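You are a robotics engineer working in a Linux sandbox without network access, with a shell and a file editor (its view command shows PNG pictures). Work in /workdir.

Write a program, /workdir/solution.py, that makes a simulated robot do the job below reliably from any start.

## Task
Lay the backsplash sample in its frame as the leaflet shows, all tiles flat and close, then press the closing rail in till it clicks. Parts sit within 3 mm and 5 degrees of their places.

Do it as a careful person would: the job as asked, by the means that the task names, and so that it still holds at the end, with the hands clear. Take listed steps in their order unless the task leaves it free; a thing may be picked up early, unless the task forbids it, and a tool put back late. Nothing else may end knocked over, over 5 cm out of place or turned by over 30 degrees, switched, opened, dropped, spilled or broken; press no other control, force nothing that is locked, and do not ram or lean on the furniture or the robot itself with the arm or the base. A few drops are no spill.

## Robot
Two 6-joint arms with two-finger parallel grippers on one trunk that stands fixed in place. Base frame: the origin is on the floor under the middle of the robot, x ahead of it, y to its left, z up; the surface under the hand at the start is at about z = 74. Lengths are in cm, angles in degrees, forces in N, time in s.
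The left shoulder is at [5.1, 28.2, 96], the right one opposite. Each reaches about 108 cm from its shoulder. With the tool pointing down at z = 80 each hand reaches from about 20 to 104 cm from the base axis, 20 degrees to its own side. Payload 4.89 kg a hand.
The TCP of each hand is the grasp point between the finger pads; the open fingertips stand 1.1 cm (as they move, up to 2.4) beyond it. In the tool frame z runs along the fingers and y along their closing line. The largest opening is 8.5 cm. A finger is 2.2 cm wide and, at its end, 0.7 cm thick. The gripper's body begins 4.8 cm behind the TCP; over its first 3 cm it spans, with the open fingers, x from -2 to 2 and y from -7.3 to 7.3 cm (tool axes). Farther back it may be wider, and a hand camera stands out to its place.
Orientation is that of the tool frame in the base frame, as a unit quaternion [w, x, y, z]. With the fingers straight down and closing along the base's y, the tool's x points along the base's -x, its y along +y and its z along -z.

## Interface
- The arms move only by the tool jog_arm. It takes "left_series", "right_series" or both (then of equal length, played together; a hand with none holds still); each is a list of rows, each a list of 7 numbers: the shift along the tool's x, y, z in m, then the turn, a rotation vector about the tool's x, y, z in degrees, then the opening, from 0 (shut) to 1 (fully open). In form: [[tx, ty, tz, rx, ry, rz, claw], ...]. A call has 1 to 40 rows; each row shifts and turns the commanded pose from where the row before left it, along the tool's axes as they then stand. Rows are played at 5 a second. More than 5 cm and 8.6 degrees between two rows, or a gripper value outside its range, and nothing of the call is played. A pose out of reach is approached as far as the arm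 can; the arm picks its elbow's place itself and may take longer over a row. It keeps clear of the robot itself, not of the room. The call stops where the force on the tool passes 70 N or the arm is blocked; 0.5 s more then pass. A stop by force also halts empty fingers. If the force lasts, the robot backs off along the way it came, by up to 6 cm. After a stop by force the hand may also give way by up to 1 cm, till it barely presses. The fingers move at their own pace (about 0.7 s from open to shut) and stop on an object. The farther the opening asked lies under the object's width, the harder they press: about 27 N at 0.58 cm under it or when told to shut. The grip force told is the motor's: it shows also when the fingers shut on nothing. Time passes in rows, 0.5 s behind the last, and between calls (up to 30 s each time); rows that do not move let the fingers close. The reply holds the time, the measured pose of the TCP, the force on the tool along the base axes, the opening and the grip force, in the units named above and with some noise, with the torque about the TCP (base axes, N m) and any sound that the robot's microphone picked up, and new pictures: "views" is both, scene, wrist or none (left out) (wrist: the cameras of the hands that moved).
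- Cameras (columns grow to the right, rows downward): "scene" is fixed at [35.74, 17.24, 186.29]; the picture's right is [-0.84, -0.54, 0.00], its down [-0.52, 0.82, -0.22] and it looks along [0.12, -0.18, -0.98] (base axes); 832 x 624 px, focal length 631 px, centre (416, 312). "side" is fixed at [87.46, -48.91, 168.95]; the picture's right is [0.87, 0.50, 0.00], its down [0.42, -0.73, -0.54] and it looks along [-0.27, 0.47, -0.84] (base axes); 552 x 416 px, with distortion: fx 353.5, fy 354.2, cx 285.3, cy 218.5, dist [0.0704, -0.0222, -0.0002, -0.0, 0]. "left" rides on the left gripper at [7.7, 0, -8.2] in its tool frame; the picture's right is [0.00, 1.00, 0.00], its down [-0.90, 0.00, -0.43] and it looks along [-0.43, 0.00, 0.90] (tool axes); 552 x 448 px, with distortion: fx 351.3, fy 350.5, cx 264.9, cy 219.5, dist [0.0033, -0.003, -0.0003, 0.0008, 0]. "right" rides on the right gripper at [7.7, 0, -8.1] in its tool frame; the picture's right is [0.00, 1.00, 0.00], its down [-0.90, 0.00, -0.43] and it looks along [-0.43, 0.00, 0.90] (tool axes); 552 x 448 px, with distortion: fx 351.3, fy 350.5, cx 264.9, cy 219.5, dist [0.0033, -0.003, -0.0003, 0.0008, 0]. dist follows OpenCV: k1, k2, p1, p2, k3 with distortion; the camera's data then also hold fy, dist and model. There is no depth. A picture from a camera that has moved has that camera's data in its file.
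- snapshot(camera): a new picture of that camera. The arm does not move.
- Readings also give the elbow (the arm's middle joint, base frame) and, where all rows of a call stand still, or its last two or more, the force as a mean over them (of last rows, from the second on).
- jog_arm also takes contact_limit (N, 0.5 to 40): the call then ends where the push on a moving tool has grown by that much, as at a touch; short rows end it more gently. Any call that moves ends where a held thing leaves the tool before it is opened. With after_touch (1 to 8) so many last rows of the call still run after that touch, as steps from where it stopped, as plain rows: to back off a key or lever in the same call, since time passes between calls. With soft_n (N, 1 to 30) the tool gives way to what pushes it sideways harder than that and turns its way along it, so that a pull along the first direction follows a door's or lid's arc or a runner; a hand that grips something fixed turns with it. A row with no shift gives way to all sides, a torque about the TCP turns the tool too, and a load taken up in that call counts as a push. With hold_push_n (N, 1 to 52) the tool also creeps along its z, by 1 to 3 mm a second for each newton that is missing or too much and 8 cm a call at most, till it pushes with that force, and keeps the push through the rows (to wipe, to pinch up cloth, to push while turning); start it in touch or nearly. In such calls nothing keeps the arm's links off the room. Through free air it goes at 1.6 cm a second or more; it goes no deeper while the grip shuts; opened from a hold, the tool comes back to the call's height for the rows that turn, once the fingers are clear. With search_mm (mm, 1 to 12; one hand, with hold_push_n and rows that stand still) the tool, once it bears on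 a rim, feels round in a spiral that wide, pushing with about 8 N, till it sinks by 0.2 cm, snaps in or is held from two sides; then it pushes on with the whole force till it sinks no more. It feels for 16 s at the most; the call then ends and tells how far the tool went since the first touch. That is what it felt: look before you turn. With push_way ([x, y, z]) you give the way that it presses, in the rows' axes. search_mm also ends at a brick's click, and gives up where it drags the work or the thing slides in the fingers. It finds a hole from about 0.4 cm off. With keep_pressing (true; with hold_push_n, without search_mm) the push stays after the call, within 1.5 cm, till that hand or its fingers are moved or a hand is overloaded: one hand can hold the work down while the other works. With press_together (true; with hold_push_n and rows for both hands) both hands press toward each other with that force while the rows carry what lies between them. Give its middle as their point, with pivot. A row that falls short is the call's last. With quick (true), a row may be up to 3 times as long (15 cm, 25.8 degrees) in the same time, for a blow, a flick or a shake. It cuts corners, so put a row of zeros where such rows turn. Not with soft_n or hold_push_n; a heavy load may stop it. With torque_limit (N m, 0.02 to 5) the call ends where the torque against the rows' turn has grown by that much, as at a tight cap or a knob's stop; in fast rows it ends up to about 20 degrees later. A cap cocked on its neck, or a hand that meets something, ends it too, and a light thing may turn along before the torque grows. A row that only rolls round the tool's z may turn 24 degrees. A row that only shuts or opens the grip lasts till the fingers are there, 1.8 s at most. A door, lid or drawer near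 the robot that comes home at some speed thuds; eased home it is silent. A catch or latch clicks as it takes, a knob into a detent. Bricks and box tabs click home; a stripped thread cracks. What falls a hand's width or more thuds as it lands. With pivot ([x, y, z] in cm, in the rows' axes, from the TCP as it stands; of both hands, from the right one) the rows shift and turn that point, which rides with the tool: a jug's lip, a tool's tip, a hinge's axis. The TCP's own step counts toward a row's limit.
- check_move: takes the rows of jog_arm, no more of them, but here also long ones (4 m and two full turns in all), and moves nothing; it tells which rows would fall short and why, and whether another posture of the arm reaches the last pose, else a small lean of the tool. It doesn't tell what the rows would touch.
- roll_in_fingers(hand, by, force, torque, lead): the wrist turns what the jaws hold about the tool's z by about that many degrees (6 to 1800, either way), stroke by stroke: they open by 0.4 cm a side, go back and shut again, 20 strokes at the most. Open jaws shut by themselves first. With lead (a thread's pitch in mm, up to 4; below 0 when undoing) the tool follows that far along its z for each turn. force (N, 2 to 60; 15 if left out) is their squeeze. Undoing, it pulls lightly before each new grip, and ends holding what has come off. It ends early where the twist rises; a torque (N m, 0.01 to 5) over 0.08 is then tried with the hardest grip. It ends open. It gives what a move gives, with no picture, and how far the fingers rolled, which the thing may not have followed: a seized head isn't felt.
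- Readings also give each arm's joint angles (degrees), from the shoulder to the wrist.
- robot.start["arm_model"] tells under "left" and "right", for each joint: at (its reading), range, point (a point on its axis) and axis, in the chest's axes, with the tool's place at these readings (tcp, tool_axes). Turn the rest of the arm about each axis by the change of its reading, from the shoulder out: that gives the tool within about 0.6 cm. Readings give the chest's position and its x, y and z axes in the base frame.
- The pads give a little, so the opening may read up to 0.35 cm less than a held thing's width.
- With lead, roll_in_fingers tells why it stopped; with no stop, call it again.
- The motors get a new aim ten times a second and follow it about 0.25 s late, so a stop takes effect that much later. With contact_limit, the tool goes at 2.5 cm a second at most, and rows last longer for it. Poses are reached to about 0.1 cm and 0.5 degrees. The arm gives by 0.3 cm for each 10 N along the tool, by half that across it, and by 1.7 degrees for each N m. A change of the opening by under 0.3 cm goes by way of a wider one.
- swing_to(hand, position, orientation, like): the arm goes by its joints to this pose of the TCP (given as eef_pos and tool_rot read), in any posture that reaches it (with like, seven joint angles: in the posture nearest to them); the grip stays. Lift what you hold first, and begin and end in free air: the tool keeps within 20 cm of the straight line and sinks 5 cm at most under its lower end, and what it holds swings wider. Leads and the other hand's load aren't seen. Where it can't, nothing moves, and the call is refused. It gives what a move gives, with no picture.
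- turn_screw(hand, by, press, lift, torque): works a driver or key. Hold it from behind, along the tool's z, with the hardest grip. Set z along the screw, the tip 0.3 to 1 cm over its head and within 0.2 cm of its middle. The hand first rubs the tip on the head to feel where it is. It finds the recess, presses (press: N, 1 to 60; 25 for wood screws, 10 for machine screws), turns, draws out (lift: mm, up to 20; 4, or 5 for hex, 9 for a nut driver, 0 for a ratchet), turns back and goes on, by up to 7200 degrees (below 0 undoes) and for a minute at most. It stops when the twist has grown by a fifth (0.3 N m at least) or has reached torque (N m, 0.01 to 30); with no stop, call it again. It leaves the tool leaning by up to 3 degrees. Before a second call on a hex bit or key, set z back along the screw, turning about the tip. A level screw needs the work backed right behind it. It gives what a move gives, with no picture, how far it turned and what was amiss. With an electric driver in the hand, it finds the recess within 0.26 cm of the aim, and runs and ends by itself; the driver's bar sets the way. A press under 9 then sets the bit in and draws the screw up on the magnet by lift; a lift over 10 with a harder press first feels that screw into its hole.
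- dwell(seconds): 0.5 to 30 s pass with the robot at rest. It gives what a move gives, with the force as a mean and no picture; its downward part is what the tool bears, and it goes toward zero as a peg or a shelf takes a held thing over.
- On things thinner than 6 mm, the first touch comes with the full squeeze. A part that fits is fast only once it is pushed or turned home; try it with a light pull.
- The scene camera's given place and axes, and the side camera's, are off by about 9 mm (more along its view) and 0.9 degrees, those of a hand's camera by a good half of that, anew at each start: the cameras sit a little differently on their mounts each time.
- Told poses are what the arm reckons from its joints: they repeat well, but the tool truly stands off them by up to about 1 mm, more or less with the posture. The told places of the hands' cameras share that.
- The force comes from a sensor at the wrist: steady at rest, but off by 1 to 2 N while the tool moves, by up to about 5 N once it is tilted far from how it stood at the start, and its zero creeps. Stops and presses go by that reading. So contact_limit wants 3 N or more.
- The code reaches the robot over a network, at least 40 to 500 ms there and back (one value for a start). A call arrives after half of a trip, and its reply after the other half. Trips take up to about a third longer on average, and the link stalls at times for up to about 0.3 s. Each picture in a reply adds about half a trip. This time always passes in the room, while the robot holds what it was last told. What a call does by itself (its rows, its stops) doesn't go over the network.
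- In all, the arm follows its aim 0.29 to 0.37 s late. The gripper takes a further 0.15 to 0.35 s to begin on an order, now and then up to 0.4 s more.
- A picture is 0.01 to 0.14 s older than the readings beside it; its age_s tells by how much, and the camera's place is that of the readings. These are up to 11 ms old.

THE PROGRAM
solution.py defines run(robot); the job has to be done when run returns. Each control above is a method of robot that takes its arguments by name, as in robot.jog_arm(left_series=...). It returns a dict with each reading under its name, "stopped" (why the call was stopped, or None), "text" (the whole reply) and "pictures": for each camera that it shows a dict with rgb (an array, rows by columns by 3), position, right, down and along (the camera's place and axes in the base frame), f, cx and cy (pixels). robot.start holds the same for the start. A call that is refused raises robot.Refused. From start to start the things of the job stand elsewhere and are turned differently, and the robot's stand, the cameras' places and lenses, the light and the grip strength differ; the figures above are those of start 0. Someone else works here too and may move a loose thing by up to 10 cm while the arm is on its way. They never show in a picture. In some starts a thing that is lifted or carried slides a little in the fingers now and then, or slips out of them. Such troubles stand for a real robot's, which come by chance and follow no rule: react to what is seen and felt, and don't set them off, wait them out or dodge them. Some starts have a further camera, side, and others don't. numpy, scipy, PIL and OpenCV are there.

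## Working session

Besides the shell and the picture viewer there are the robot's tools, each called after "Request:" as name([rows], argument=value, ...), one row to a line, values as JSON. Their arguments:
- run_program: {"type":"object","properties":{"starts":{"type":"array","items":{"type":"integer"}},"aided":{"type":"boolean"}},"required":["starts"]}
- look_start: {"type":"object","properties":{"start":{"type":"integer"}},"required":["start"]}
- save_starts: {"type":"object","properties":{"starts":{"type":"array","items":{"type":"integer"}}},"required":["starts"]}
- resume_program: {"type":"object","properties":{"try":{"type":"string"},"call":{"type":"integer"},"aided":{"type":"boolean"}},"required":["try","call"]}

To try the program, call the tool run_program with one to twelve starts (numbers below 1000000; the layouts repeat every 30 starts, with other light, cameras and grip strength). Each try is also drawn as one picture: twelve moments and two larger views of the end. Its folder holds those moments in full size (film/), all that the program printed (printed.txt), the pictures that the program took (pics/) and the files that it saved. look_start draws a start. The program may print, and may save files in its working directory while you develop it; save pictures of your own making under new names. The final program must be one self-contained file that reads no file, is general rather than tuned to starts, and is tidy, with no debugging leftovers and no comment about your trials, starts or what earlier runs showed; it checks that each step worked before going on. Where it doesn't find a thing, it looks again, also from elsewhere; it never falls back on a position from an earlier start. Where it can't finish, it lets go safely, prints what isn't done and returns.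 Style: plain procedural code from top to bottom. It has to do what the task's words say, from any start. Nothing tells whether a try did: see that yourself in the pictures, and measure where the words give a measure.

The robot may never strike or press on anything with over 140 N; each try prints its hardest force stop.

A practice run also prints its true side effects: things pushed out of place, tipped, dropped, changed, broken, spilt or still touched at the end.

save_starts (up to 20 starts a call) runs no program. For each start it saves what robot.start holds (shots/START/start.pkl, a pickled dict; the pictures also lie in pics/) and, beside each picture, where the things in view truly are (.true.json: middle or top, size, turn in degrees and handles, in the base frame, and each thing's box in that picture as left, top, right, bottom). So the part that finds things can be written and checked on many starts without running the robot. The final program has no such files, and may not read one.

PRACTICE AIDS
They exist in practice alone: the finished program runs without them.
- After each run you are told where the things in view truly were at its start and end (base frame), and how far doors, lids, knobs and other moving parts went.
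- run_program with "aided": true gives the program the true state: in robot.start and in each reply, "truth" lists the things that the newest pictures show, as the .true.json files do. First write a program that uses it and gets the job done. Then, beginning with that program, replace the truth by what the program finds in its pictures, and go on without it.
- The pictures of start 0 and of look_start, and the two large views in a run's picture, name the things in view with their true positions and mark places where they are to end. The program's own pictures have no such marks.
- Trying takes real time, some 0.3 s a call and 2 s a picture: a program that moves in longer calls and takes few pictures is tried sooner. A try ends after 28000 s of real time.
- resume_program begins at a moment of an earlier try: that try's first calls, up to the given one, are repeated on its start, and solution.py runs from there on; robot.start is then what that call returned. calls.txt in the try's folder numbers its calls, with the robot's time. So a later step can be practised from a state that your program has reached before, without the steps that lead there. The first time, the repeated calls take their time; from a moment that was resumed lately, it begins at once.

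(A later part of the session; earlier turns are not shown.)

```bash
cd /workdir && cat src/c_arms.py src/e_picking.py
```

```text
# ---------------------------------------------------------------- moving the arms

ARM_BASE, ARM_OFFSET, WRIST_LINK, HAND_LENGTH = (6, 42, 96), 13.4, 10.0, 24.2
ARM_NEAREST, ARM_FARTHEST, ROLL_LIMIT = 15, 80.6, 170
FULL_OPENING = 8.5
MAP_LOW, MAP_HIGH = (24, -70), (110, 70)

# Balls round the fingers, the gripper and its camera (tool axes), then the radii of these and of the wrist's three.
HAND_BALLS = np.array([(0, 2, 0), (0, -2, 0), (0, 4.5, -6), (0, -4.5, -6), (8, 0, -9.5), (0, 0, -11), (0, 0, -17)])
RADII = np.array([1.5, 1.5, 2.8, 2.8, 3.0, 4.5, 4.5, 5.0, 5.0, 7.7])


class Lost(Exception):
    """The part in work has left the fingers or is not where it should be. The argument is its last pose, or None."""


class Stuck(Exception):
    """The job cannot go on. The argument says why."""


def side_of(hand):
    return 1 if hand == "left" else -1


def posture(hand, pose):
    """For a tool pose: the arm's stretch and azimuth, the roll of its wrist, and the balls round hand and wrist."""
    side = side_of(hand)
    wrist = pose[:3, 3] - HAND_LENGTH * pose[:3, 2]
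    reach = wrist - np.multiply(ARM_BASE, (1, side, 1))
    azimuth = np.arctan2(reach[1], reach[0]) + side * np.arcsin(min(ARM_OFFSET / np.hypot(*reach[:2]), 1))
    outward = side * np.array([-np.sin(azimuth), np.cos(azimuth), 0])
    link = side * np.cross(pose[:3, 2], outward)
    link /= np.linalg.norm(link)
    joint = wrist - WRIST_LINK * link
    return SimpleNamespace(stretch=np.linalg.norm(reach + ARM_OFFSET * outward - WRIST_LINK * link),
                           azimuth=np.degrees(azimuth),
                           roll=np.degrees(np.arctan2(-link @ pose[:3, 1], -link @ pose[:3, 0])),
                           balls=np.vstack([apply(pose, HAND_BALLS), wrist, joint, joint + 12.7 * outward]))


def reachable(hand, *poses):
    arms = [posture(hand, pose) for pose in poses]
    return all(ARM_NEAREST < arm.stretch < ARM_FARTHEST and abs(arm.roll) < ROLL_LIMIT for arm in arms)


def crowding(job, hand, poses):
    """A cost for how near hand and wrist come, at the worst of these poses, to things that stand round the work."""
    if job.room is None:
        return 0.0
    balls = np.array([posture(hand, pose).balls for pose in poses]) - (*MAP_LOW, TABLE)
    room = ndimage.map_coordinates(job.room, np.moveaxis(balls, -1, 0), order=1, mode="nearest") - RADII
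    return float(12 * (np.clip(2 - room, 0, 12) ** 2).sum(1).max())


def line(hand, start, goal, pace):
    """Poses on the straight way to goal, a row apart, turning the way round that the wrist allows."""
    first, last = posture(hand, start), posture(hand, goal)
    turn = wrap(yaw_of(goal) - yaw_of(start))
    turn += 360 * round((last.azimuth + last.roll - first.azimuth - first.roll - turn) / 360)
    tilt = step_between(flat_pose(0, 0, 0, turn) @ start, goal)[3:]
    way = goal[:3, 3] - start[:3, 3]
    count = int(max(np.linalg.norm(way) / pace, (abs(turn) + np.linalg.norm(tilt)) / 8)) + 1
    poses = []
    for share in np.arange(1, count + 1) / count:
        poses.append(flat_pose(0, 0, 0, share * turn) @ start @ make_pose(turn=share * tilt))
        poses[-1][:3, 3] = start[:3, 3] + share * way
    return poses


def where(job, hand):
    return tool_pose(job.reading, hand)


def play(job, hand, poses, opening=None, **options):
    """Lead a hand through poses, one row each. Returns why it was stopped, or None."""
    holding = job.held and job.held.hand == hand
    if opening is not None and not holding:
        job.claw[hand] = float(np.clip(opening / FULL_OPENING, 0, 1))
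    for first in range(0, len(poses), 40):
        part = [job.aim[hand]] + poses[first:first + 40]
        rows = [(step_between(a, b) / (100, 100, 100, 1, 1, 1)).tolist() + [job.claw[hand]]
                for a, b in zip(part, part[1:])]
        job.reading = job.robot.jog_arm(**{hand + "_series": rows}, views="none", **options)
        stopped, here, way = job.reading["stopped"], where(job, hand), (part[-1] - part[0])[:3, 3]
        job.sounds += [text for text in job.reading["text"].splitlines() if text.startswith("heard")]
        job.aim[hand] = part[-1]
        if stopped and "row's line" in stopped:
            job.aim[hand] = shifted(part[-1], way * ((here - part[-1])[:3, 3] @ way) / max(way @ way, 1e-9))
        elif stopped or "hold_push_n" in options:
            job.aim[hand] = here
        elif np.linalg.norm((here - part[-1])[:3, 3]) > 0.6:
            job.aim[hand], stopped = here, "fell short"
        if holding and job.reading[hand + "_width"] < job.held.size[1] - 0.4:
            last_pose, job.held = here @ job.held.pose, None
            raise Lost(last_pose)
        if stopped:
            return stopped
    return None


def move(job, hand, goal, pace=2.0, opening=None):
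    return play(job, hand, line(hand, job.aim[hand], goal, pace), opening)


def feel(job, hand, goal, limit=4.0, pace=0.15):
    """Go to goal but stop at a touch."""
    return play(job, hand, line(hand, job.aim[hand], goal, pace), contact_limit=limit)


def set_fingers(job, hand, opening):
    play(job, hand, [job.aim[hand]] * 4, opening)


def rise(job, hand, height, pace=1.5):
    return move(job, hand, shifted(job.aim[hand], (0, 0, height)), pace)


def back_off(job, hand, distance, pace=1.5):
    """Draw the hand back along its fingers."""
    return move(job, hand, moved(job.aim[hand], (0, 0, -distance, 0, 0, 0)), pace)


def look(job, hand):
    """Let the hand settle and take its picture. The aim, which drifts on long ways, is tied to the reading again."""
    job.reading = job.robot.jog_arm(**{hand + "_series": [[0] * 6 + [job.claw[hand]]]}, views="wrist")
    job.aim[hand] = moved(job.aim[hand], step_between(job.aim[hand], where(job, hand)) * np.repeat((0.8, 0.25), 3))
    return make_view(job.reading, hand, job.mounts)


def travel(job, hand, goal, opening=None, pace=4.0):
    """Go to goal through free air: straight if that is clear, else by the least crowded detour."""
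    start = job.aim[hand]
    best = line(hand, start, goal, pace)
    if crowding(job, hand, best) > crowding(job, hand, [start, goal]) + 5:
        detours = [[shifted(end, (0, 0, max(start[2, 3], goal[2, 3], TABLE + height) - end[2, 3]))
                    for end in (start, goal)] for height in (0, 16, 24, 34)]
        detours += [[shifted(end, (x - end[0, 3], y - end[1, 3], 0))] for end in (start, goal)
                    for x in (40, 52, 64, 76, 88) for y in np.linspace(start[1, 3], goal[1, 3], 3)]
        ways = [best] + [sum((line(hand, a, b, pace) for a, b in zip([start] + vias, vias + [goal])), [])
                         for vias in detours if reachable(hand, *vias)]
        best = min(ways, key=lambda way: crowding(job, hand, way) + len(way))
    note("travel", hand, goal[:3, 3], len(best), crowding(job, hand, best), quiet=crowding(job, hand, best) < 20)
    stopped = play(job, hand, best, opening)
    if stopped:
        print("The", hand, "hand was stopped on its way:", stopped)
    return stopped


def take_turn(job, hand):
    """Get the other hand out of the way."""
    job.hand = hand
    park(job, HANDS[hand == "left"])


def park(job, hand):
    goal = tool_down((38, 38 * side_of(hand), TABLE + 40), 0)
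    if np.linalg.norm(goal - job.aim[hand]) > 1:
        travel(job, hand, goal, FULL_OPENING)


def look_at(job, hand, point, distance, yaw=None, slant=0.25):
    """A picture of point from about that far, with the hand at about that yaw as far as reach and room allow.
    slant is the tangent of the angle between the line of sight and the fingers."""
    yaw = yaw_of(job.aim[hand]) if yaw is None else yaw
    options = []
    for turn in range(-180, 180, 30):
        for lean in (0, 15, -15, 30):
            tool = tool_down((0, 0, 0), yaw + turn, lean)
            tool = shifted(tool, point - apply(tool, (7.7 - slant * distance, 0, distance - 8.2)))
            if reachable(hand, tool):
                options.append((crowding(job, hand, [tool]) + abs(lean) + abs(turn) / 3, tool))
    if options:
        travel(job, hand, min(options, key=lambda option: option[0])[1], FULL_OPENING)
    return look(job, hand)


# ---------------------------------------------------------------- picking up and putting down

LOOK_BACK = (0, 0, -7.0, 0, 0, 0)
CARRY = WALL_TOP + 2.3
BEHIND = 1.8
TOPPLE = 45


def level_room(things, points):
    """The least level distance from points to things that stand higher than they do."""
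    return min(np.where(apply(np.linalg.inv(pose), points)[:, 2] < box[1, 2] - 0.3,
                        distance_to(points, pose, box), 9).min() for boxes, pose in things for box in boxes)


def finger_room(things, tool, opening):
    tip = tip_depth(opening)
    return level_room(things, apply(tool, [(x, side * (opening / 2 + out), tip - up) for x in (-1.1, 0, 1.1)
                                           for side in (-1, 1) for out, up in ((0, 0), (0.7, 0), (1.3, 0.8))]))


def on_its_side(part):
    return part.size[1] < part.size[2]


def grip_on(part, along=0, lean=0):
    """The tool's pose in a part's axes when it grips the part across its width."""
    _, width, top = part.size
    tip = top - (0.55 if on_its_side(part) else 0.8 if part.kind == "rail" else 1.0)
    height = tip + tip_depth(width) * np.cos(np.radians(lean)) + 1.1 * abs(np.sin(np.radians(lean)))
    return tool_down((along - (height - top + 0.5) * np.tan(np.radians(lean)), 0, height), 0, lean)


def ways_to_lay(job, hand, grip, place):
    """The turns (0 or 180) in which a hand can bring a part to its place with this grip, each with a cost."""
    target = job.frame @ place.pose
    if posture(hand, tool_down(target[:3, 3] + (0, 0, 6), 0)).stretch > ARM_FARTHEST:
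        return []
    tools = {turn: [target @ flat_pose(0, -back, height, turn) @ grip for back in (0, BEHIND) for height in (0, 4)]
             for turn in (0, 180)}
    return [(crowding(job, hand, poses), turn) for turn, poses in tools.items() if reachable(hand, *poses)]


def choose_grip(job, part, place):
    """The best hand, way round, grip and opening for a part that is to go to a place, or None."""
    length, width, _ = part.size
    things, options = obstacles(job), []
    for lean in (0, 12, -12, 24, -24, -36):
        for along in (0, 0.2 * length, -0.2 * length):
            grip = grip_on(part, along, lean)
            laying = {hand: min(ways_to_lay(job, hand, grip, place) + [(200, 0)])[0] for hand in HANDS}
            for turn in range(0, 360, 90 if length == width else 180):
                pose = part.pose @ flat_pose(0, 0, 0, turn)
                tools = [pose @ grip, moved(pose @ grip, LOOK_BACK), shifted(pose @ grip, (0, 0, CARRY))]
                gap = next((gap for gap in (2.0, 1.2, 0.6) if finger_room(things, tools[0], width + gap) > gap / 6), 0)
                for hand in HANDS:
                    if gap and reachable(hand, *tools):
                        arm = posture(hand, tools[0])
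                        cost = (crowding(job, hand, tools) + laying[hand] + 4 * abs(lean) + 15 * abs(along)
                                - 20 * gap + abs(arm.roll) / 20 + arm.stretch / 2)
                        options.append((cost, hand, pose, grip, width + gap))
    if options: note("grip", part.kind, part.pose[:3, 3], *[(o[0], o[1], step_between(grip_on(part), o[3])[[0, 4]], o[4], crowding(job, o[1], [o[2] @ o[3]])) for o in [min(options, key=lambda option: option[0])]][0])
    return min(options, key=lambda option: option[0])[1:] if options else None


def drag_clear(job, part):
    """Press on a part that leaves the fingers no room, and slide it to where it does. Returns its new pose."""
    length, width, top = part.size
    things, options = obstacles(job), []
    underside = [(x * (length / 2 - 0.25), y * (width / 2 - 0.25), 0)
                 for x in np.linspace(-1, 1, 15) for y in np.linspace(-1, 1, 5)]
    for angle in range(0, 360, 45):
        way = flat_pose(0, 0, 0, yaw_of(part.pose) + angle)[:3, 0]
        for distance in (1, 2, 3, 4):
            goal = shifted(part.pose, distance * way)
            if level_room(things, apply(goal, underside)) < 0:
                break
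            room = finger_room(things, goal @ grip_on(part), width + 1.2)
            options.append((min(room, 0.8) - distance / 20, goal))
    tools = [(hand, tool_down(apply(part.pose, (0, 0, top)) + (0, 0, tip_depth(0)), yaw_of(part.pose) + turn))
             for hand in HANDS for turn in (0, 180)]
    tools = [(hand, tool) for hand, tool in tools if reachable(hand, tool, moved(tool, LOOK_BACK))]
    if not options or not tools:
        job.missed.append(part.pose)
        return part.pose
    goal = max(options, key=lambda option: option[0])[1]
    hand, tool = min(tools, key=lambda item: crowding(job, item[0], [item[1]]) + posture(*item).stretch)
    take_turn(job, hand)
    travel(job, hand, moved(tool, LOOK_BACK), 0)
    look(job, hand)
    move(job, hand, shifted(tool, (0, 0, 2.0)))
    if feel(job, hand, shifted(tool, (0, 0, -0.5)), 4.0, 0.2):
        start = job.aim[hand]
        play(job, hand, [start] * 3 + line(hand, start, shifted(start, (goal - part.pose)[:3, 3]), 0.25), hold_push_n=6)
    note("dragged", part.kind, (goal - part.pose)[:3, 3], job.reading[hand + "_wrist_force"], job.reading["stopped"])
    rise(job, hand, 4.0)
    return goal


def refit_part(job, views, part):
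    """Refine a part's pose in close pictures. False if it is not where it was."""
    others, stereo = obstacles(job), len(views) > 1
    shape = shape_of(part, TINT[part.kind] if part.flat else None, rims=not stereo)
    steps = step_grid((0, 1.0, 0.1), (1, 1.0, 0.1), (2, 0.75 * stereo, 0.25), (5, 8, 1)) * (1 if part.flat else 0.4)
    pose = search_pose(views, shape, part.pose, steps, others)
    pose, support = fit_pose(views, shape, pose, (0.5, 0.5, 0.3 * stereo, 0, 0, 3), others=others)
    if stereo:
        pose, support = fit_pose(views, shape_of(part), pose, (0.2, 0.2, 0.1, 0, 0, 1), (3, 2, 2), others)
    note("refit", part.kind, step_between(part.pose, pose)[[0, 1, 2, 5]], best_both_ways(support), true_step(part.kind, pose), support=support, view=views[-1], fits=[(shape, pose)])
    doubted = misses_at(job, part.pose) > 0 or not part.flat
    if share_found(support) < 0.4 or (best_both_ways(support) < 0.6 and not doubted):
        return False
    part.pose = pose
    return True


def pick_up(job, part, hand, grip, opening):
    """Grip a loose part and lift it. False if it was not there or the grip failed."""
    take_turn(job, hand)
    views = []
    if part.kind == "rail":
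        views.append(look_at(job, hand, part.pose[:3, 3], 26, wrap(yaw_of(part.pose) + 90, 180)))
    if travel(job, hand, moved(part.pose @ grip, LOOK_BACK), opening):
        return False
    if not refit_part(job, views + [look(job, hand)], part):
        return False
    goal = part.pose @ grip
    move(job, hand, moved(goal, (0, 0, -2.0, 0, 0, 0)))
    feel(job, hand, goal, 5.0, 0.3)
    if step_between(goal, where(job, hand))[2] > -0.5:
        set_fingers(job, hand, 0)
        width, (length, *across) = job.reading[hand + "_width"], part.size
        across.sort(key=lambda size: abs(size - width))
        note("gripped", part.kind, width, job.reading[hand + "_grip_force"], step_between(goal, where(job, hand)))
        if abs(across[0] - width) < 0.25:
            grip = moved(grip, step_between(goal, where(job, hand)) * (1, 0, 1, 0, 1, 0))
            job.held = SimpleNamespace(kind=part.kind, size=(length, *across), pose=np.linalg.inv(grip), hand=hand,
                                       origin=part.pose, flat=part.flat and across[0] > across[1])
            if part.kind == "rail" and job.holder is None:
                job.holder = part.pose
            rise(job, hand, max(TABLE + CARRY - part.pose[2, 3], 2.5), 1.0)
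            return True
        set_fingers(job, hand, opening)
    back_off(job, hand, 7.0)
    return False


def held_pose(job):
    return where(job, job.held.hand) @ job.held.pose


def let_go(job):
    held, job.held = job.held, None
    set_fingers(job, held.hand, held.size[1] + 0.55)
    back_off(job, held.hand, 2.0, 0.7)


def free_spot(job, place, grip):
    """A pose on the bare table for the held part, near where it came from, with room for the hand in this grip and
    within reach of a hand that can lay it."""
    held, cells = job.held, table_cells()
    taken = [(pose, boxes[0]) for boxes, pose in obstacles(job)]
    taken += [(pose, HOLDER) for pose in job.missed + [job.holder] if pose is not None]
    room = np.min([job.room[..., 1] - 4] + [distance_to(cells, pose, box) for pose, box in taken], 0)
    outline = np.vstack([[(x, y, 0) for x in np.linspace(-0.5, 0.5, 7) * held.size[0]
                          for y in np.linspace(-0.5, 0.5, 5) * (held.size[1] + 4)],
                         apply(grip, [(x, 0, -z) for x in (-2, 2) for z in range(0, 16, 3)])])
    upright, options = grip_on(held), []
    layers = [hand for hand in HANDS if ways_to_lay(job, hand, upright, place)]
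    for x, y in table_grid((38, -36), (82, 37), 2.0).reshape(-1, 2):
        for yaw in range(0, 360, 45):
            pose = flat_pose(x, y, TABLE + PEGS * (held.kind == "rail"), yaw)
            gap = ndimage.map_coordinates(room, (apply(pose, outline)[:, :2] - MAP_LOW).T, order=1).min()
            if gap > 0.5 and reachable(held.hand, pose @ grip, shifted(pose @ grip, (0, 0, CARRY))):
                again = [crowding(job, hand, [pose @ upright]) for hand in layers if reachable(hand, pose @ upright)]
                options.append((crowding(job, held.hand, [pose @ grip]) + min(again + [300]) - 10 * min(gap, 5)
                                + np.linalg.norm((pose - held.origin)[:2, 3])
                                + abs(wrap(yaw - yaw_of(held.origin))) / 15, pose))
    return min(options, key=lambda option: option[0])[1] if options else held.origin


def put_down(job, place):
    """Set the held part down where it can be gripped afresh. A strip that is on its side, and held high enough, is
    set on its edge so that it rolls onto its broad face."""
    held, hand, grip = job.held, job.held.hand, np.linalg.inv(job.held.pose)
    _, width, height = held.size
    topple = on_its_side(held) and apply(grip, (0, 0, tip_depth(width)))[2] > 0.9
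    if topple:
        grip = make_pose((0, -height / 2, 0), (-TOPPLE, 0, 0)) @ shifted(grip, (0, -width / 2, 0))
    rise(job, hand, max(TABLE + CARRY + 0.7 - held_pose(job)[2, 3], 0), 1.0)
    spot = free_spot(job, place, grip)
    above = shifted(spot, (0, 0, TABLE + CARRY + 0.7 - spot[2, 3]))
    travel(job, hand, above @ grip, pace=3.0)
    look(job, hand)
    feel(job, hand, shifted(spot, (0, 0, -0.6)) @ grip, 4.0, 0.25)
    early = (where(job, hand) - spot @ grip)[2, 3]
    note("put down", held.kind, spot[:3, 3], early, held.size, topple)
    let_go(job)
    rise(job, hand, 4.0)
    if early > 1.0 or topple:
        raise Lost(spot)
    job.loose.append(SimpleNamespace(kind=held.kind, size=held.size, pose=spot, flat=not on_its_side(held)))


def fetch(job, place):
    """Get a part for this place into a hand, in a grip in which it can be laid. False if that takes another go."""
    target = job.frame @ place.pose
    parts = [part for part in job.loose if part.kind == place.kind]
    if not parts:
        raise Lost(None)
    part = min(parts, key=lambda part: np.linalg.norm((part.pose - target)[:2, 3]) + 99 * part.flat)
    job.loose = [other for other in job.loose if other is not part]
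    choice = choose_grip(job, part, place)
    if choice is None:
        raise Lost(drag_clear(job, part))
    hand, part.pose, grip, opening = choice
    if not pick_up(job, part, hand, grip, opening):
        job.missed.append(part.pose)
        raise Lost(part.pose)
    if job.held.flat and ways_to_lay(job, hand, np.linalg.inv(job.held.pose), place):
        return True
    put_down(job, place)
    return False
```

```bash
cd /workdir && cat src/f_laying.py src/g_run.py dev_tail.py; cat ov.py | head -50
```

```text
# ---------------------------------------------------------------- laying tiles

def bring_over(job, place, tool_at, attempt):
    """Carry the held part to tool_at(turn) and refit the frame from there, or else from higher up. Returns the turn,
    or None. At a later attempt the frame has just been seen whole, so poor pictures are no reason to stop."""
    held, outward = job.held, job.frame[:3, 0] * (1 if place.last else -1)
    ways = ways_to_lay(job, held.hand, np.linalg.inv(held.pose), place)
    _, turn = min(ways, key=lambda way: way[0] - 10 * tool_at(way[1])[:3, 0] @ outward)
    for height in (0, 8):
        if travel(job, held.hand, shifted(tool_at(turn), (0, 0, height)), pace=3.0):
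            return None
        view = look(job, held.hand)
        note("held", held.kind, height, true_step(held.kind, held_pose(job)))
        if follow_frame(job, [view], obstacles(job)[1:] + [(body_of(held), held_pose(job))]):
            return turn
    return turn if attempt > 0 else None


def start_over(job, place):
    """Put down a part that would not go in, and see that the frame is still where it was."""
    put_down(job, place)
    if not follow_frame(job, [look_at(job, job.hand, job.frame[:3, 3], 34)], obstacles(job)[1:]):
        look_again(job)


def set_in(job, place, attempt):
    """Put the held tile on the frame's floor, a finger's room behind its place and against the side it abuts.
    The tile that closes a wide row dips one end first and is levelled once that end touches its neighbour
    (or, at every other attempt, the wall). Returns where the tile lies in the frame, or None if it is still held."""
    held, hand = job.held, job.held.hand
    length, width, _ = held.size
    tight = place.last and width > BEHIND
    side = 1 if place.last and (attempt % 2 or not tight) else -1
    dip, height = (np.degrees(0.75 / length), 0.8) if tight else (0, 0.45)

    def tool_at(turn, gap=0.5, height=CARRY - FLOOR, dip=0):
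        end = shifted(place.pose, (side * (length / 2 - gap), -BEHIND, height)) @ make_pose(turn=(0, side * dip, 0))
        return job.frame @ end @ flat_pose(-side * length / 2, 0, 0, turn) @ np.linalg.inv(held.pose)

    turn = bring_over(job, place, tool_at, attempt)
    if turn is None:
        return None
    move(job, hand, tool_at(turn, 0.5, 2.2, dip), 0.7)
    if feel(job, hand, tool_at(turn, 0.5, height, dip), 4.0, 0.2):
        note("early", step_between(tool_at(turn, 0, 0) @ held.pose, held_pose(job)), true_step(held.kind, held_pose(job)))
        return None
    for _ in range(2):
        touched = feel(job, hand, tool_at(turn, -0.9, height, dip), 3.5, 0.06)
        gap = side * (tool_at(turn, 0, height, dip) - job.aim[hand])[:3, 3] @ job.frame[:3, 0]
        note("nudged", gap, bool(touched), job.reading[hand + "_wrist_force"])
        if gap < 0.15:
            break
    if not touched or (tight and feel(job, hand, tool_at(turn, gap, height - 0.1), 5.0, 0.06)):
        note("not level", step_between(tool_at(turn, 0, 0) @ held.pose, held_pose(job)), job.reading[hand + "_wrist_force"])
        move(job, hand, shifted(job.aim[hand], -0.1 * side * job.frame[:3, 0]))
        return None
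    feel(job, hand, tool_at(turn, gap + 0.02, -0.3), 4.0, 0.12)
    lying = np.linalg.inv(job.frame) @ held_pose(job)
    note("landed", lying[:3, 3] - place.pose[:3, 3], bool(job.reading["stopped"]), job.reading[hand + "_wrist_force"])
    let_go(job)
    return flat_pose(place.pose[0, 3], lying[1, 3], FLOOR, 0)


def push_home(job, place, lying):
    """Push a tile from behind, with the edges of both fingers, up to the row before it."""
    hand, (length, width, _) = job.hand, place.size
    opening = min(length - 3.8, 7.0)

    def tool_at(v, height, turn):
        return job.frame @ tool_down((lying[0, 3], v - width / 2 - 1.1, FLOOR + height + tip_depth(opening)), turn)

    start, end = lying[1, 3] - 0.5, place.pose[1, 3]
    ways = {turn: [tool_at(start, 2.4, turn), tool_at(end, 0, turn)] for turn in (90, -90)}
    turn = min(ways, key=lambda turn: crowding(job, hand, ways[turn]) - turn / 90
               + 999 * (not reachable(hand, *ways[turn])))
    move(job, hand, tool_at(start, 2.4, turn), 3.0, opening)
    if not feel(job, hand, tool_at(start, 0.3, turn), 5.0, 0.3):
        for _ in range(3):
            short = (tool_at(end, 0.3, turn) - where(job, hand))[:3, 3] @ job.frame[:3, 1]
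            if short < 0.04 or feel(job, hand, shifted(job.aim[hand], short * job.frame[:3, 1]), 9.0, 0.2):
                break
        note("pushed", step_between(tool_at(end, 0.3, turn), where(job, hand)), bool(job.reading["stopped"]), job.reading[hand + "_wrist_force"])
        move(job, hand, shifted(job.aim[hand], -0.4 * job.frame[:3, 1]))
    rise(job, hand, 3.0)


def measure_tile(job, place, swing):
    """Where a tile lies in the frame, seen from straight over its free edge; None if it is not near its place."""
    edge = apply(job.frame @ place.pose, (-0.3 * place.pose[0, 3], -place.size[1] / 2, 0))
    view = look_at(job, job.hand, edge, 27, yaw_of(job.aim[job.hand]) + swing, 0.03)
    shape = shape_of(place)
    follow_frame(job, [view], obstacles(job)[1:] + [(shape.boxes, job.frame @ place.pose)])
    steps = step_grid((1, 0.6, 0.05), (5, 4, 1)) - (0, 0.35, 0, 0, 0, 0)
    pose = search_pose([view], shape, job.frame @ place.pose, steps, [(FRAME, job.frame)])
    pose, support = fit_pose([view], shape, pose, (0.1, 0.2, 0, 0, 0, 1.5), (3, 2, 2), [(FRAME, job.frame)])
    note("check", place.kind, step_between(job.frame @ place.pose, pose)[[0, 1, 5]], true_step(place.kind, job.frame @ place.pose), support=support, view=view, fits=[(shape, pose)], place=place, laid=list(job.laid), frame=job.frame)
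    return np.linalg.inv(job.frame) @ pose if share_found(support) > 0.45 else None


def lay_tile(job, place, attempt):
    """Set the held tile in, push it home and see that it is there. False if it had to be put down again."""
    lying = set_in(job, place, attempt)
    if lying is None:
        start_over(job, place)
        return False
    for tolerance in (0.17, 0.22, 0.28):
        push_home(job, place, lying)
        seen = measure_tile(job, place, 0)
        seen = measure_tile(job, place, 90) if seen is None else seen
        off = step_between(place.pose, lying if seen is None else seen)
        if abs(off[1]) < tolerance and abs(off[5]) < 10 * tolerance and abs(off[0]) < 0.28:
            return True
        lying = shifted(place.pose, (0, min(off[1] - np.radians(abs(off[5])) * place.size[0] / 2, 0), 0))
    raise Lost(job.frame @ place.pose)


# ---------------------------------------------------------------- the closing rail

def press_rail(job, place):
    """Press on the rail with shut fingers, in its middle and then over its pegs, till it has clicked."""
    hand = job.hand

    def tool_at(u, height, yaw):
        return job.frame @ place.pose @ tool_down((u, 0, place.size[2] + height + tip_depth(0)), yaw)

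    for u, force in ((0, 15), (-8, 30), (8, 30), (0, 45)):
        ways = {yaw: [tool_at(u, 0, yaw), tool_at(u, 3, yaw)] for yaw in (0, 90, 180, 270)}
        yaw = min(ways, key=lambda yaw: crowding(job, hand, ways[yaw]) + 999 * (not reachable(hand, *ways[yaw]))
                  + abs(wrap(yaw_of(ways[yaw][0]) - yaw_of(job.aim[hand]))) / 10)
        move(job, hand, tool_at(u, 3, yaw), 3.0)
        set_fingers(job, hand, 0)
        feel(job, hand, tool_at(u, -0.3, yaw), 5.0, 0.2)
        height = -step_between(tool_at(u, 0, yaw), where(job, hand))[2]
        if -0.2 < height < 0.7:
            play(job, hand, [job.aim[hand]] * 6, hold_push_n=force)
            height = -step_between(tool_at(u, 0, yaw), where(job, hand))[2]
        move(job, hand, tool_at(u, 3, yaw))
        job.aim[hand] = where(job, hand)
        note("pressed", u, height, job.sounds)
        if abs(height) > 0.3:
            raise Lost(job.frame @ place.pose)
        if any("snap" in sound or "click" in sound for sound in job.sounds):
            return
    raise Stuck("the rail is down in its place, but no click was heard")


def fit_rail(job, place, attempt):
    """Feel the held rail's pegs into their holes and press it home. False if it had to be put down again."""
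    held, hand = job.held, job.held.hand

    def tool_at(turn, height=CARRY - FLOOR + 0.7):
        return job.frame @ place.pose @ flat_pose(0, -0.05, height, turn) @ np.linalg.inv(held.pose)

    def in_holes():
        note("rail at", step_between(job.frame @ place.pose, held_pose(job)), job.reading["stopped"])
        return held_pose(job)[2, 3] < TABLE + FLOOR + 0.72

    turn = bring_over(job, place, tool_at, attempt)
    if turn is not None:
        job.sounds.clear()
        move(job, hand, tool_at(turn, 2.4), 0.7)
        feel(job, hand, tool_at(turn, 0.5), 5.0, 0.1)
        for _ in range(3):
            if not in_holes():
                play(job, hand, [job.aim[hand]] * 2, hold_push_n=12, search_mm=4)
        if in_holes():
            let_go(job)
            press_rail(job, place)
            return True
    start_over(job, place)
    return False


# ---------------------------------------------------------------- the job

def get_bearings(job):
    """Find the frame, the things that stand round it and the parts."""
    for hand in HANDS:
        rise(job, hand, TABLE + 36 - job.aim[hand][2, 3], 4.0)
    views = survey(job, LOW_SPOTS + HIGH_SPOTS)
    if not locate_frame(job, views) and not locate_frame(job, views + survey(job, OTHER_SPOTS)):
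        raise Stuck("the frame was not found")
    heights = measure_heights(views)
    map_room(job, heights)
    if not take_stock(job, views):
        look_again(job)
    map_room(job, heights)


def fill_place(job, place):
    """Fetch a part and fit it in its place, starting over where it is lost or does not go in."""
    fit = fit_rail if place.kind == "rail" else lay_tile
    for attempt in range(12):
        checkpoint(job)
        try:
            if fetch(job, place) and fit(job, place, attempt):
                job.laid.append(place)
                return
        except Lost as lost:
            recover(job, place.kind, lost.args[0])
    raise Stuck(f"the {place.kind} part could not be got into its place")


def withdraw(job):
    """Set down what is still held and take both hands clear."""
    if job.held:
        with suppress(Lost):
            put_down(job, PLACES[len(job.laid)])
    for hand in HANDS:
        rise(job, hand, max(TABLE + 12 - job.aim[hand][2, 3], 0))
        park(job, hand)


def run(robot):
    start = robot.start
    job = SimpleNamespace(robot=robot, reading=start, hand=None, held=None, frame=None, room=None, holder=None,
                          loose=[], laid=[], missed=[], sounds=[],
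                          aim={hand: tool_pose(start, hand) for hand in HANDS},
                          claw={hand: 1.0 for hand in HANDS},
                          mounts={hand: told_mount(start, hand) for hand in HANDS})
    try:
        get_bearings(job)
        for place in PLACES:
            fill_place(job, place)
        print("All tiles are laid and the rail has clicked in.")
    except (Stuck, robot.Refused) as reason:
        print(f"Stopped: {reason}. Not done:", ", ".join(place.kind for place in PLACES[len(job.laid):]))
    withdraw(job)


# ================================================================ development wrapper
import pickle, traceback, time, copy, os
np.set_printoptions(precision=2, suppress=True, linewidth=220)
DEV = SimpleNamespace(calls=[], notes=[], truth=[], job=None, t=0, points={}, base=0)
def kind_of(n):
    return {'stone tile': 'stone', 'square stone tile': 'square', 'closing rail': 'rail'}.get(n, n.split()[0] if 'strip' in n else n)
def note(*a, support=None, view=None, quiet=False, **k):
    if quiet: return
    s = '' if support is None else ' sup %.2f ' % share_found(support) + ' '.join('%d:%d/%d' % (e, g, n) for e, (g, n) in support.items())
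    line_ = '#%d t%.0f ' % (DEV.base + len(DEV.calls) - 1, DEV.t) + ' '.join(str(np.round(x, 2)) if isinstance(x, (float, np.ndarray)) else str(x) for x in a) + s
    DEV.notes.append(dict(text=line_, call=None if view is None else view['call'], mounts=dict(DEV.job.mounts) if DEV.job else None, **k))
    open('notes.txt', 'a').write(line_ + '\n')
def checkpoint(job):
    DEV.points[DEV.base + len(DEV.calls) - 1] = copy.deepcopy({k: v for k, v in vars(job).items() if k not in ('robot', 'reading', 'room')})
    note('checkpoint', len(job.laid))
class Spy:
    def __init__(s, robot): s.r = robot; s.start = robot.start; s.Refused = robot.Refused; s.keep('start', {}, robot.start)
    def keep(s, name, kw, r):
        DEV.t = r['t']
        DEV.calls.append(dict({k: v for k, v in r.items() if k != 'pictures'}, name=name, kw=kw, pictures={c: {k: v for k, v in p.items() if k != 'rgb'} for c, p in r['pictures'].items()}))
        for t in r.get('truth', []):
            if len(DEV.calls) < 50 and not any(o['name'] == t['name'] and np.hypot(*(np.array(o['centre']) - t['centre'])[:2]) < 1 for o in DEV.truth): DEV.truth.append(t)
        extra = [l for l in r['text'].split('\n') if any(w in l for w in ('leant', 'heard', 'sound', 'click', 'thud', 'left the tool'))]
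        if extra and name != 'start': note('SAID', *[l[:150] for l in extra])
        return r
    def __getattr__(s, name): return lambda **kw: s.keep(name, kw, getattr(s.r, name)(**kw))
_look = look
def look(job, hand):
    DEV.job = job; v = _look(job, hand); v['call'] = len(DEV.calls) - 1; return v
def true_step(kind, pose):
    T = [t for t in DEV.calls[-1].get('truth', []) if kind_of(t['name']) == kind]
    if not T: return ''
    c = apply(pose, (0, 0, SIZE[kind][2] / 2 - 0.5 * (kind == 'rail'))); t = min(T, key=lambda t: np.linalg.norm(c - t['centre']))
    return 'true%s y%.1f tilt%s' % (np.round((t['centre'] - c) @ pose[:3, :3], 2), wrap(t['yaw'] - yaw_of(pose), 90), t['tilt'])
def restored(robot, run_dir, call):
    points, room = pickle.load(open('/workdir/runs/%s/points.pkl' % run_dir, 'rb'))
    DEV.base = call
    DEV.job = SimpleNamespace(robot=robot, reading=robot.start, room=room, **dict(dict(sounds=[]), **points[call]))
    for p in DEV.job.loose: p.size = SIZE[p.kind]
    return DEV.job
def carry_on(job, count=14):
    for place in PLACES[len(job.laid):][:count]: fill_place(job, place)
    print('laid', len(job.laid))
_run = run
def run(robot):
    try: globals().get('experiment', _run)(Spy(robot))
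    except Exception: print(traceback.format_exc()[-700:])
    finally:
        pickle.dump((DEV.calls, DEV.notes, DEV.truth), open('log.pkl', 'wb'))
        pickle.dump((DEV.points, DEV.job.room.astype('f') if DEV.job and DEV.job.room is not None else None), open('points.pkl', 'wb'))
"""ov.py RUN PATTERN [cols] [scale] : overlays of notes whose text matches"""
import sys,re,pickle,glob
from main import *
from show import sheet
np.set_printoptions(precision=2,suppress=True,linewidth=200)
def load(d):
    d=d if d.startswith('runs/') else 'runs/'+d
    calls,notes,T=pickle.load(open(d+'/log.pkl','rb'))
    files=[f for f in sorted(glob.glob(d+'/pics/*.png')) if '/000_' not in f]; idx=[i for i,c in enumerate(calls) if i and c['pictures']]; files=dict(zip(idx[::-1],files[::-1]))
    def view(i,mounts):
        r=dict(calls[i]); h=[c for c in r['pictures'] if c in HANDS][0]
        rgb=cv2.imread(files[i])[:,:,::-1]
        r['pictures']={h:dict(r['pictures'][h],rgb=rgb)}
        v=make_view(r,h,dict(mounts)); v['rgb']=rgb; v['call']=i
        return v
    return calls,notes,T,view
def draw(v,fits,others=(),up=1,gain=True,text=''):
    im=v['rgb'].astype('f')
    if gain: im=255*(im/255)**0.75
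    im=cv2.resize(im.astype(np.uint8),None,fx=up,fy=up,interpolation=cv2.INTER_CUBIC)
    m=cv2.resize(unhidden(v),im.shape[1::-1]); cs,_=cv2.findContours((m<.5).astype(np.uint8),cv2.RETR_LIST,cv2.CHAIN_APPROX_SIMPLE); cv2.drawContours(im,cs,-1,(255,255,0),1)
    for (b,p),c in zip(fits,[(0,255,0),(255,0,255),(0,255,255),(255,0,0)]*5):
        pts,_,_=outline_points(v,b if hasattr(b,'boxes') else make_shape(b),p,others)
        if len(pts):
            for x,y in (project(v,apply(p,pts))+.5)*up-.5: cv2.circle(im,(int(x*16),int(y*16)),16,c,-1,cv2.LINE_AA,4)
    cv2.putText(im,text,(4,16),0,.5,(255,255,255),1)
    return im
if __name__=='__main__':
    ims=[]
    for d in sys.argv[1].split(','):
        calls,notes,T,view=load(d); by={}
        for n in notes:
            if n['call'] is not None and re.search(sys.argv[2],n['text']): by.setdefault(n['call'],[]).append(n)
        for c,ns in by.items():
            ims.append(draw(view(c,ns[0]['mounts']),sum([n.get('fits',[]) for n in ns],[]),sum([list(n.get('others',[])) for n in ns],[]),text=d[-7:]+' '+ns[0]['text'][:40]))
    sheet(ims[:12],int(sys.argv[3]) if len(sys.argv)>3 else 3,float(sys.argv[4]) if len(sys.argv)>4 else 1)
```

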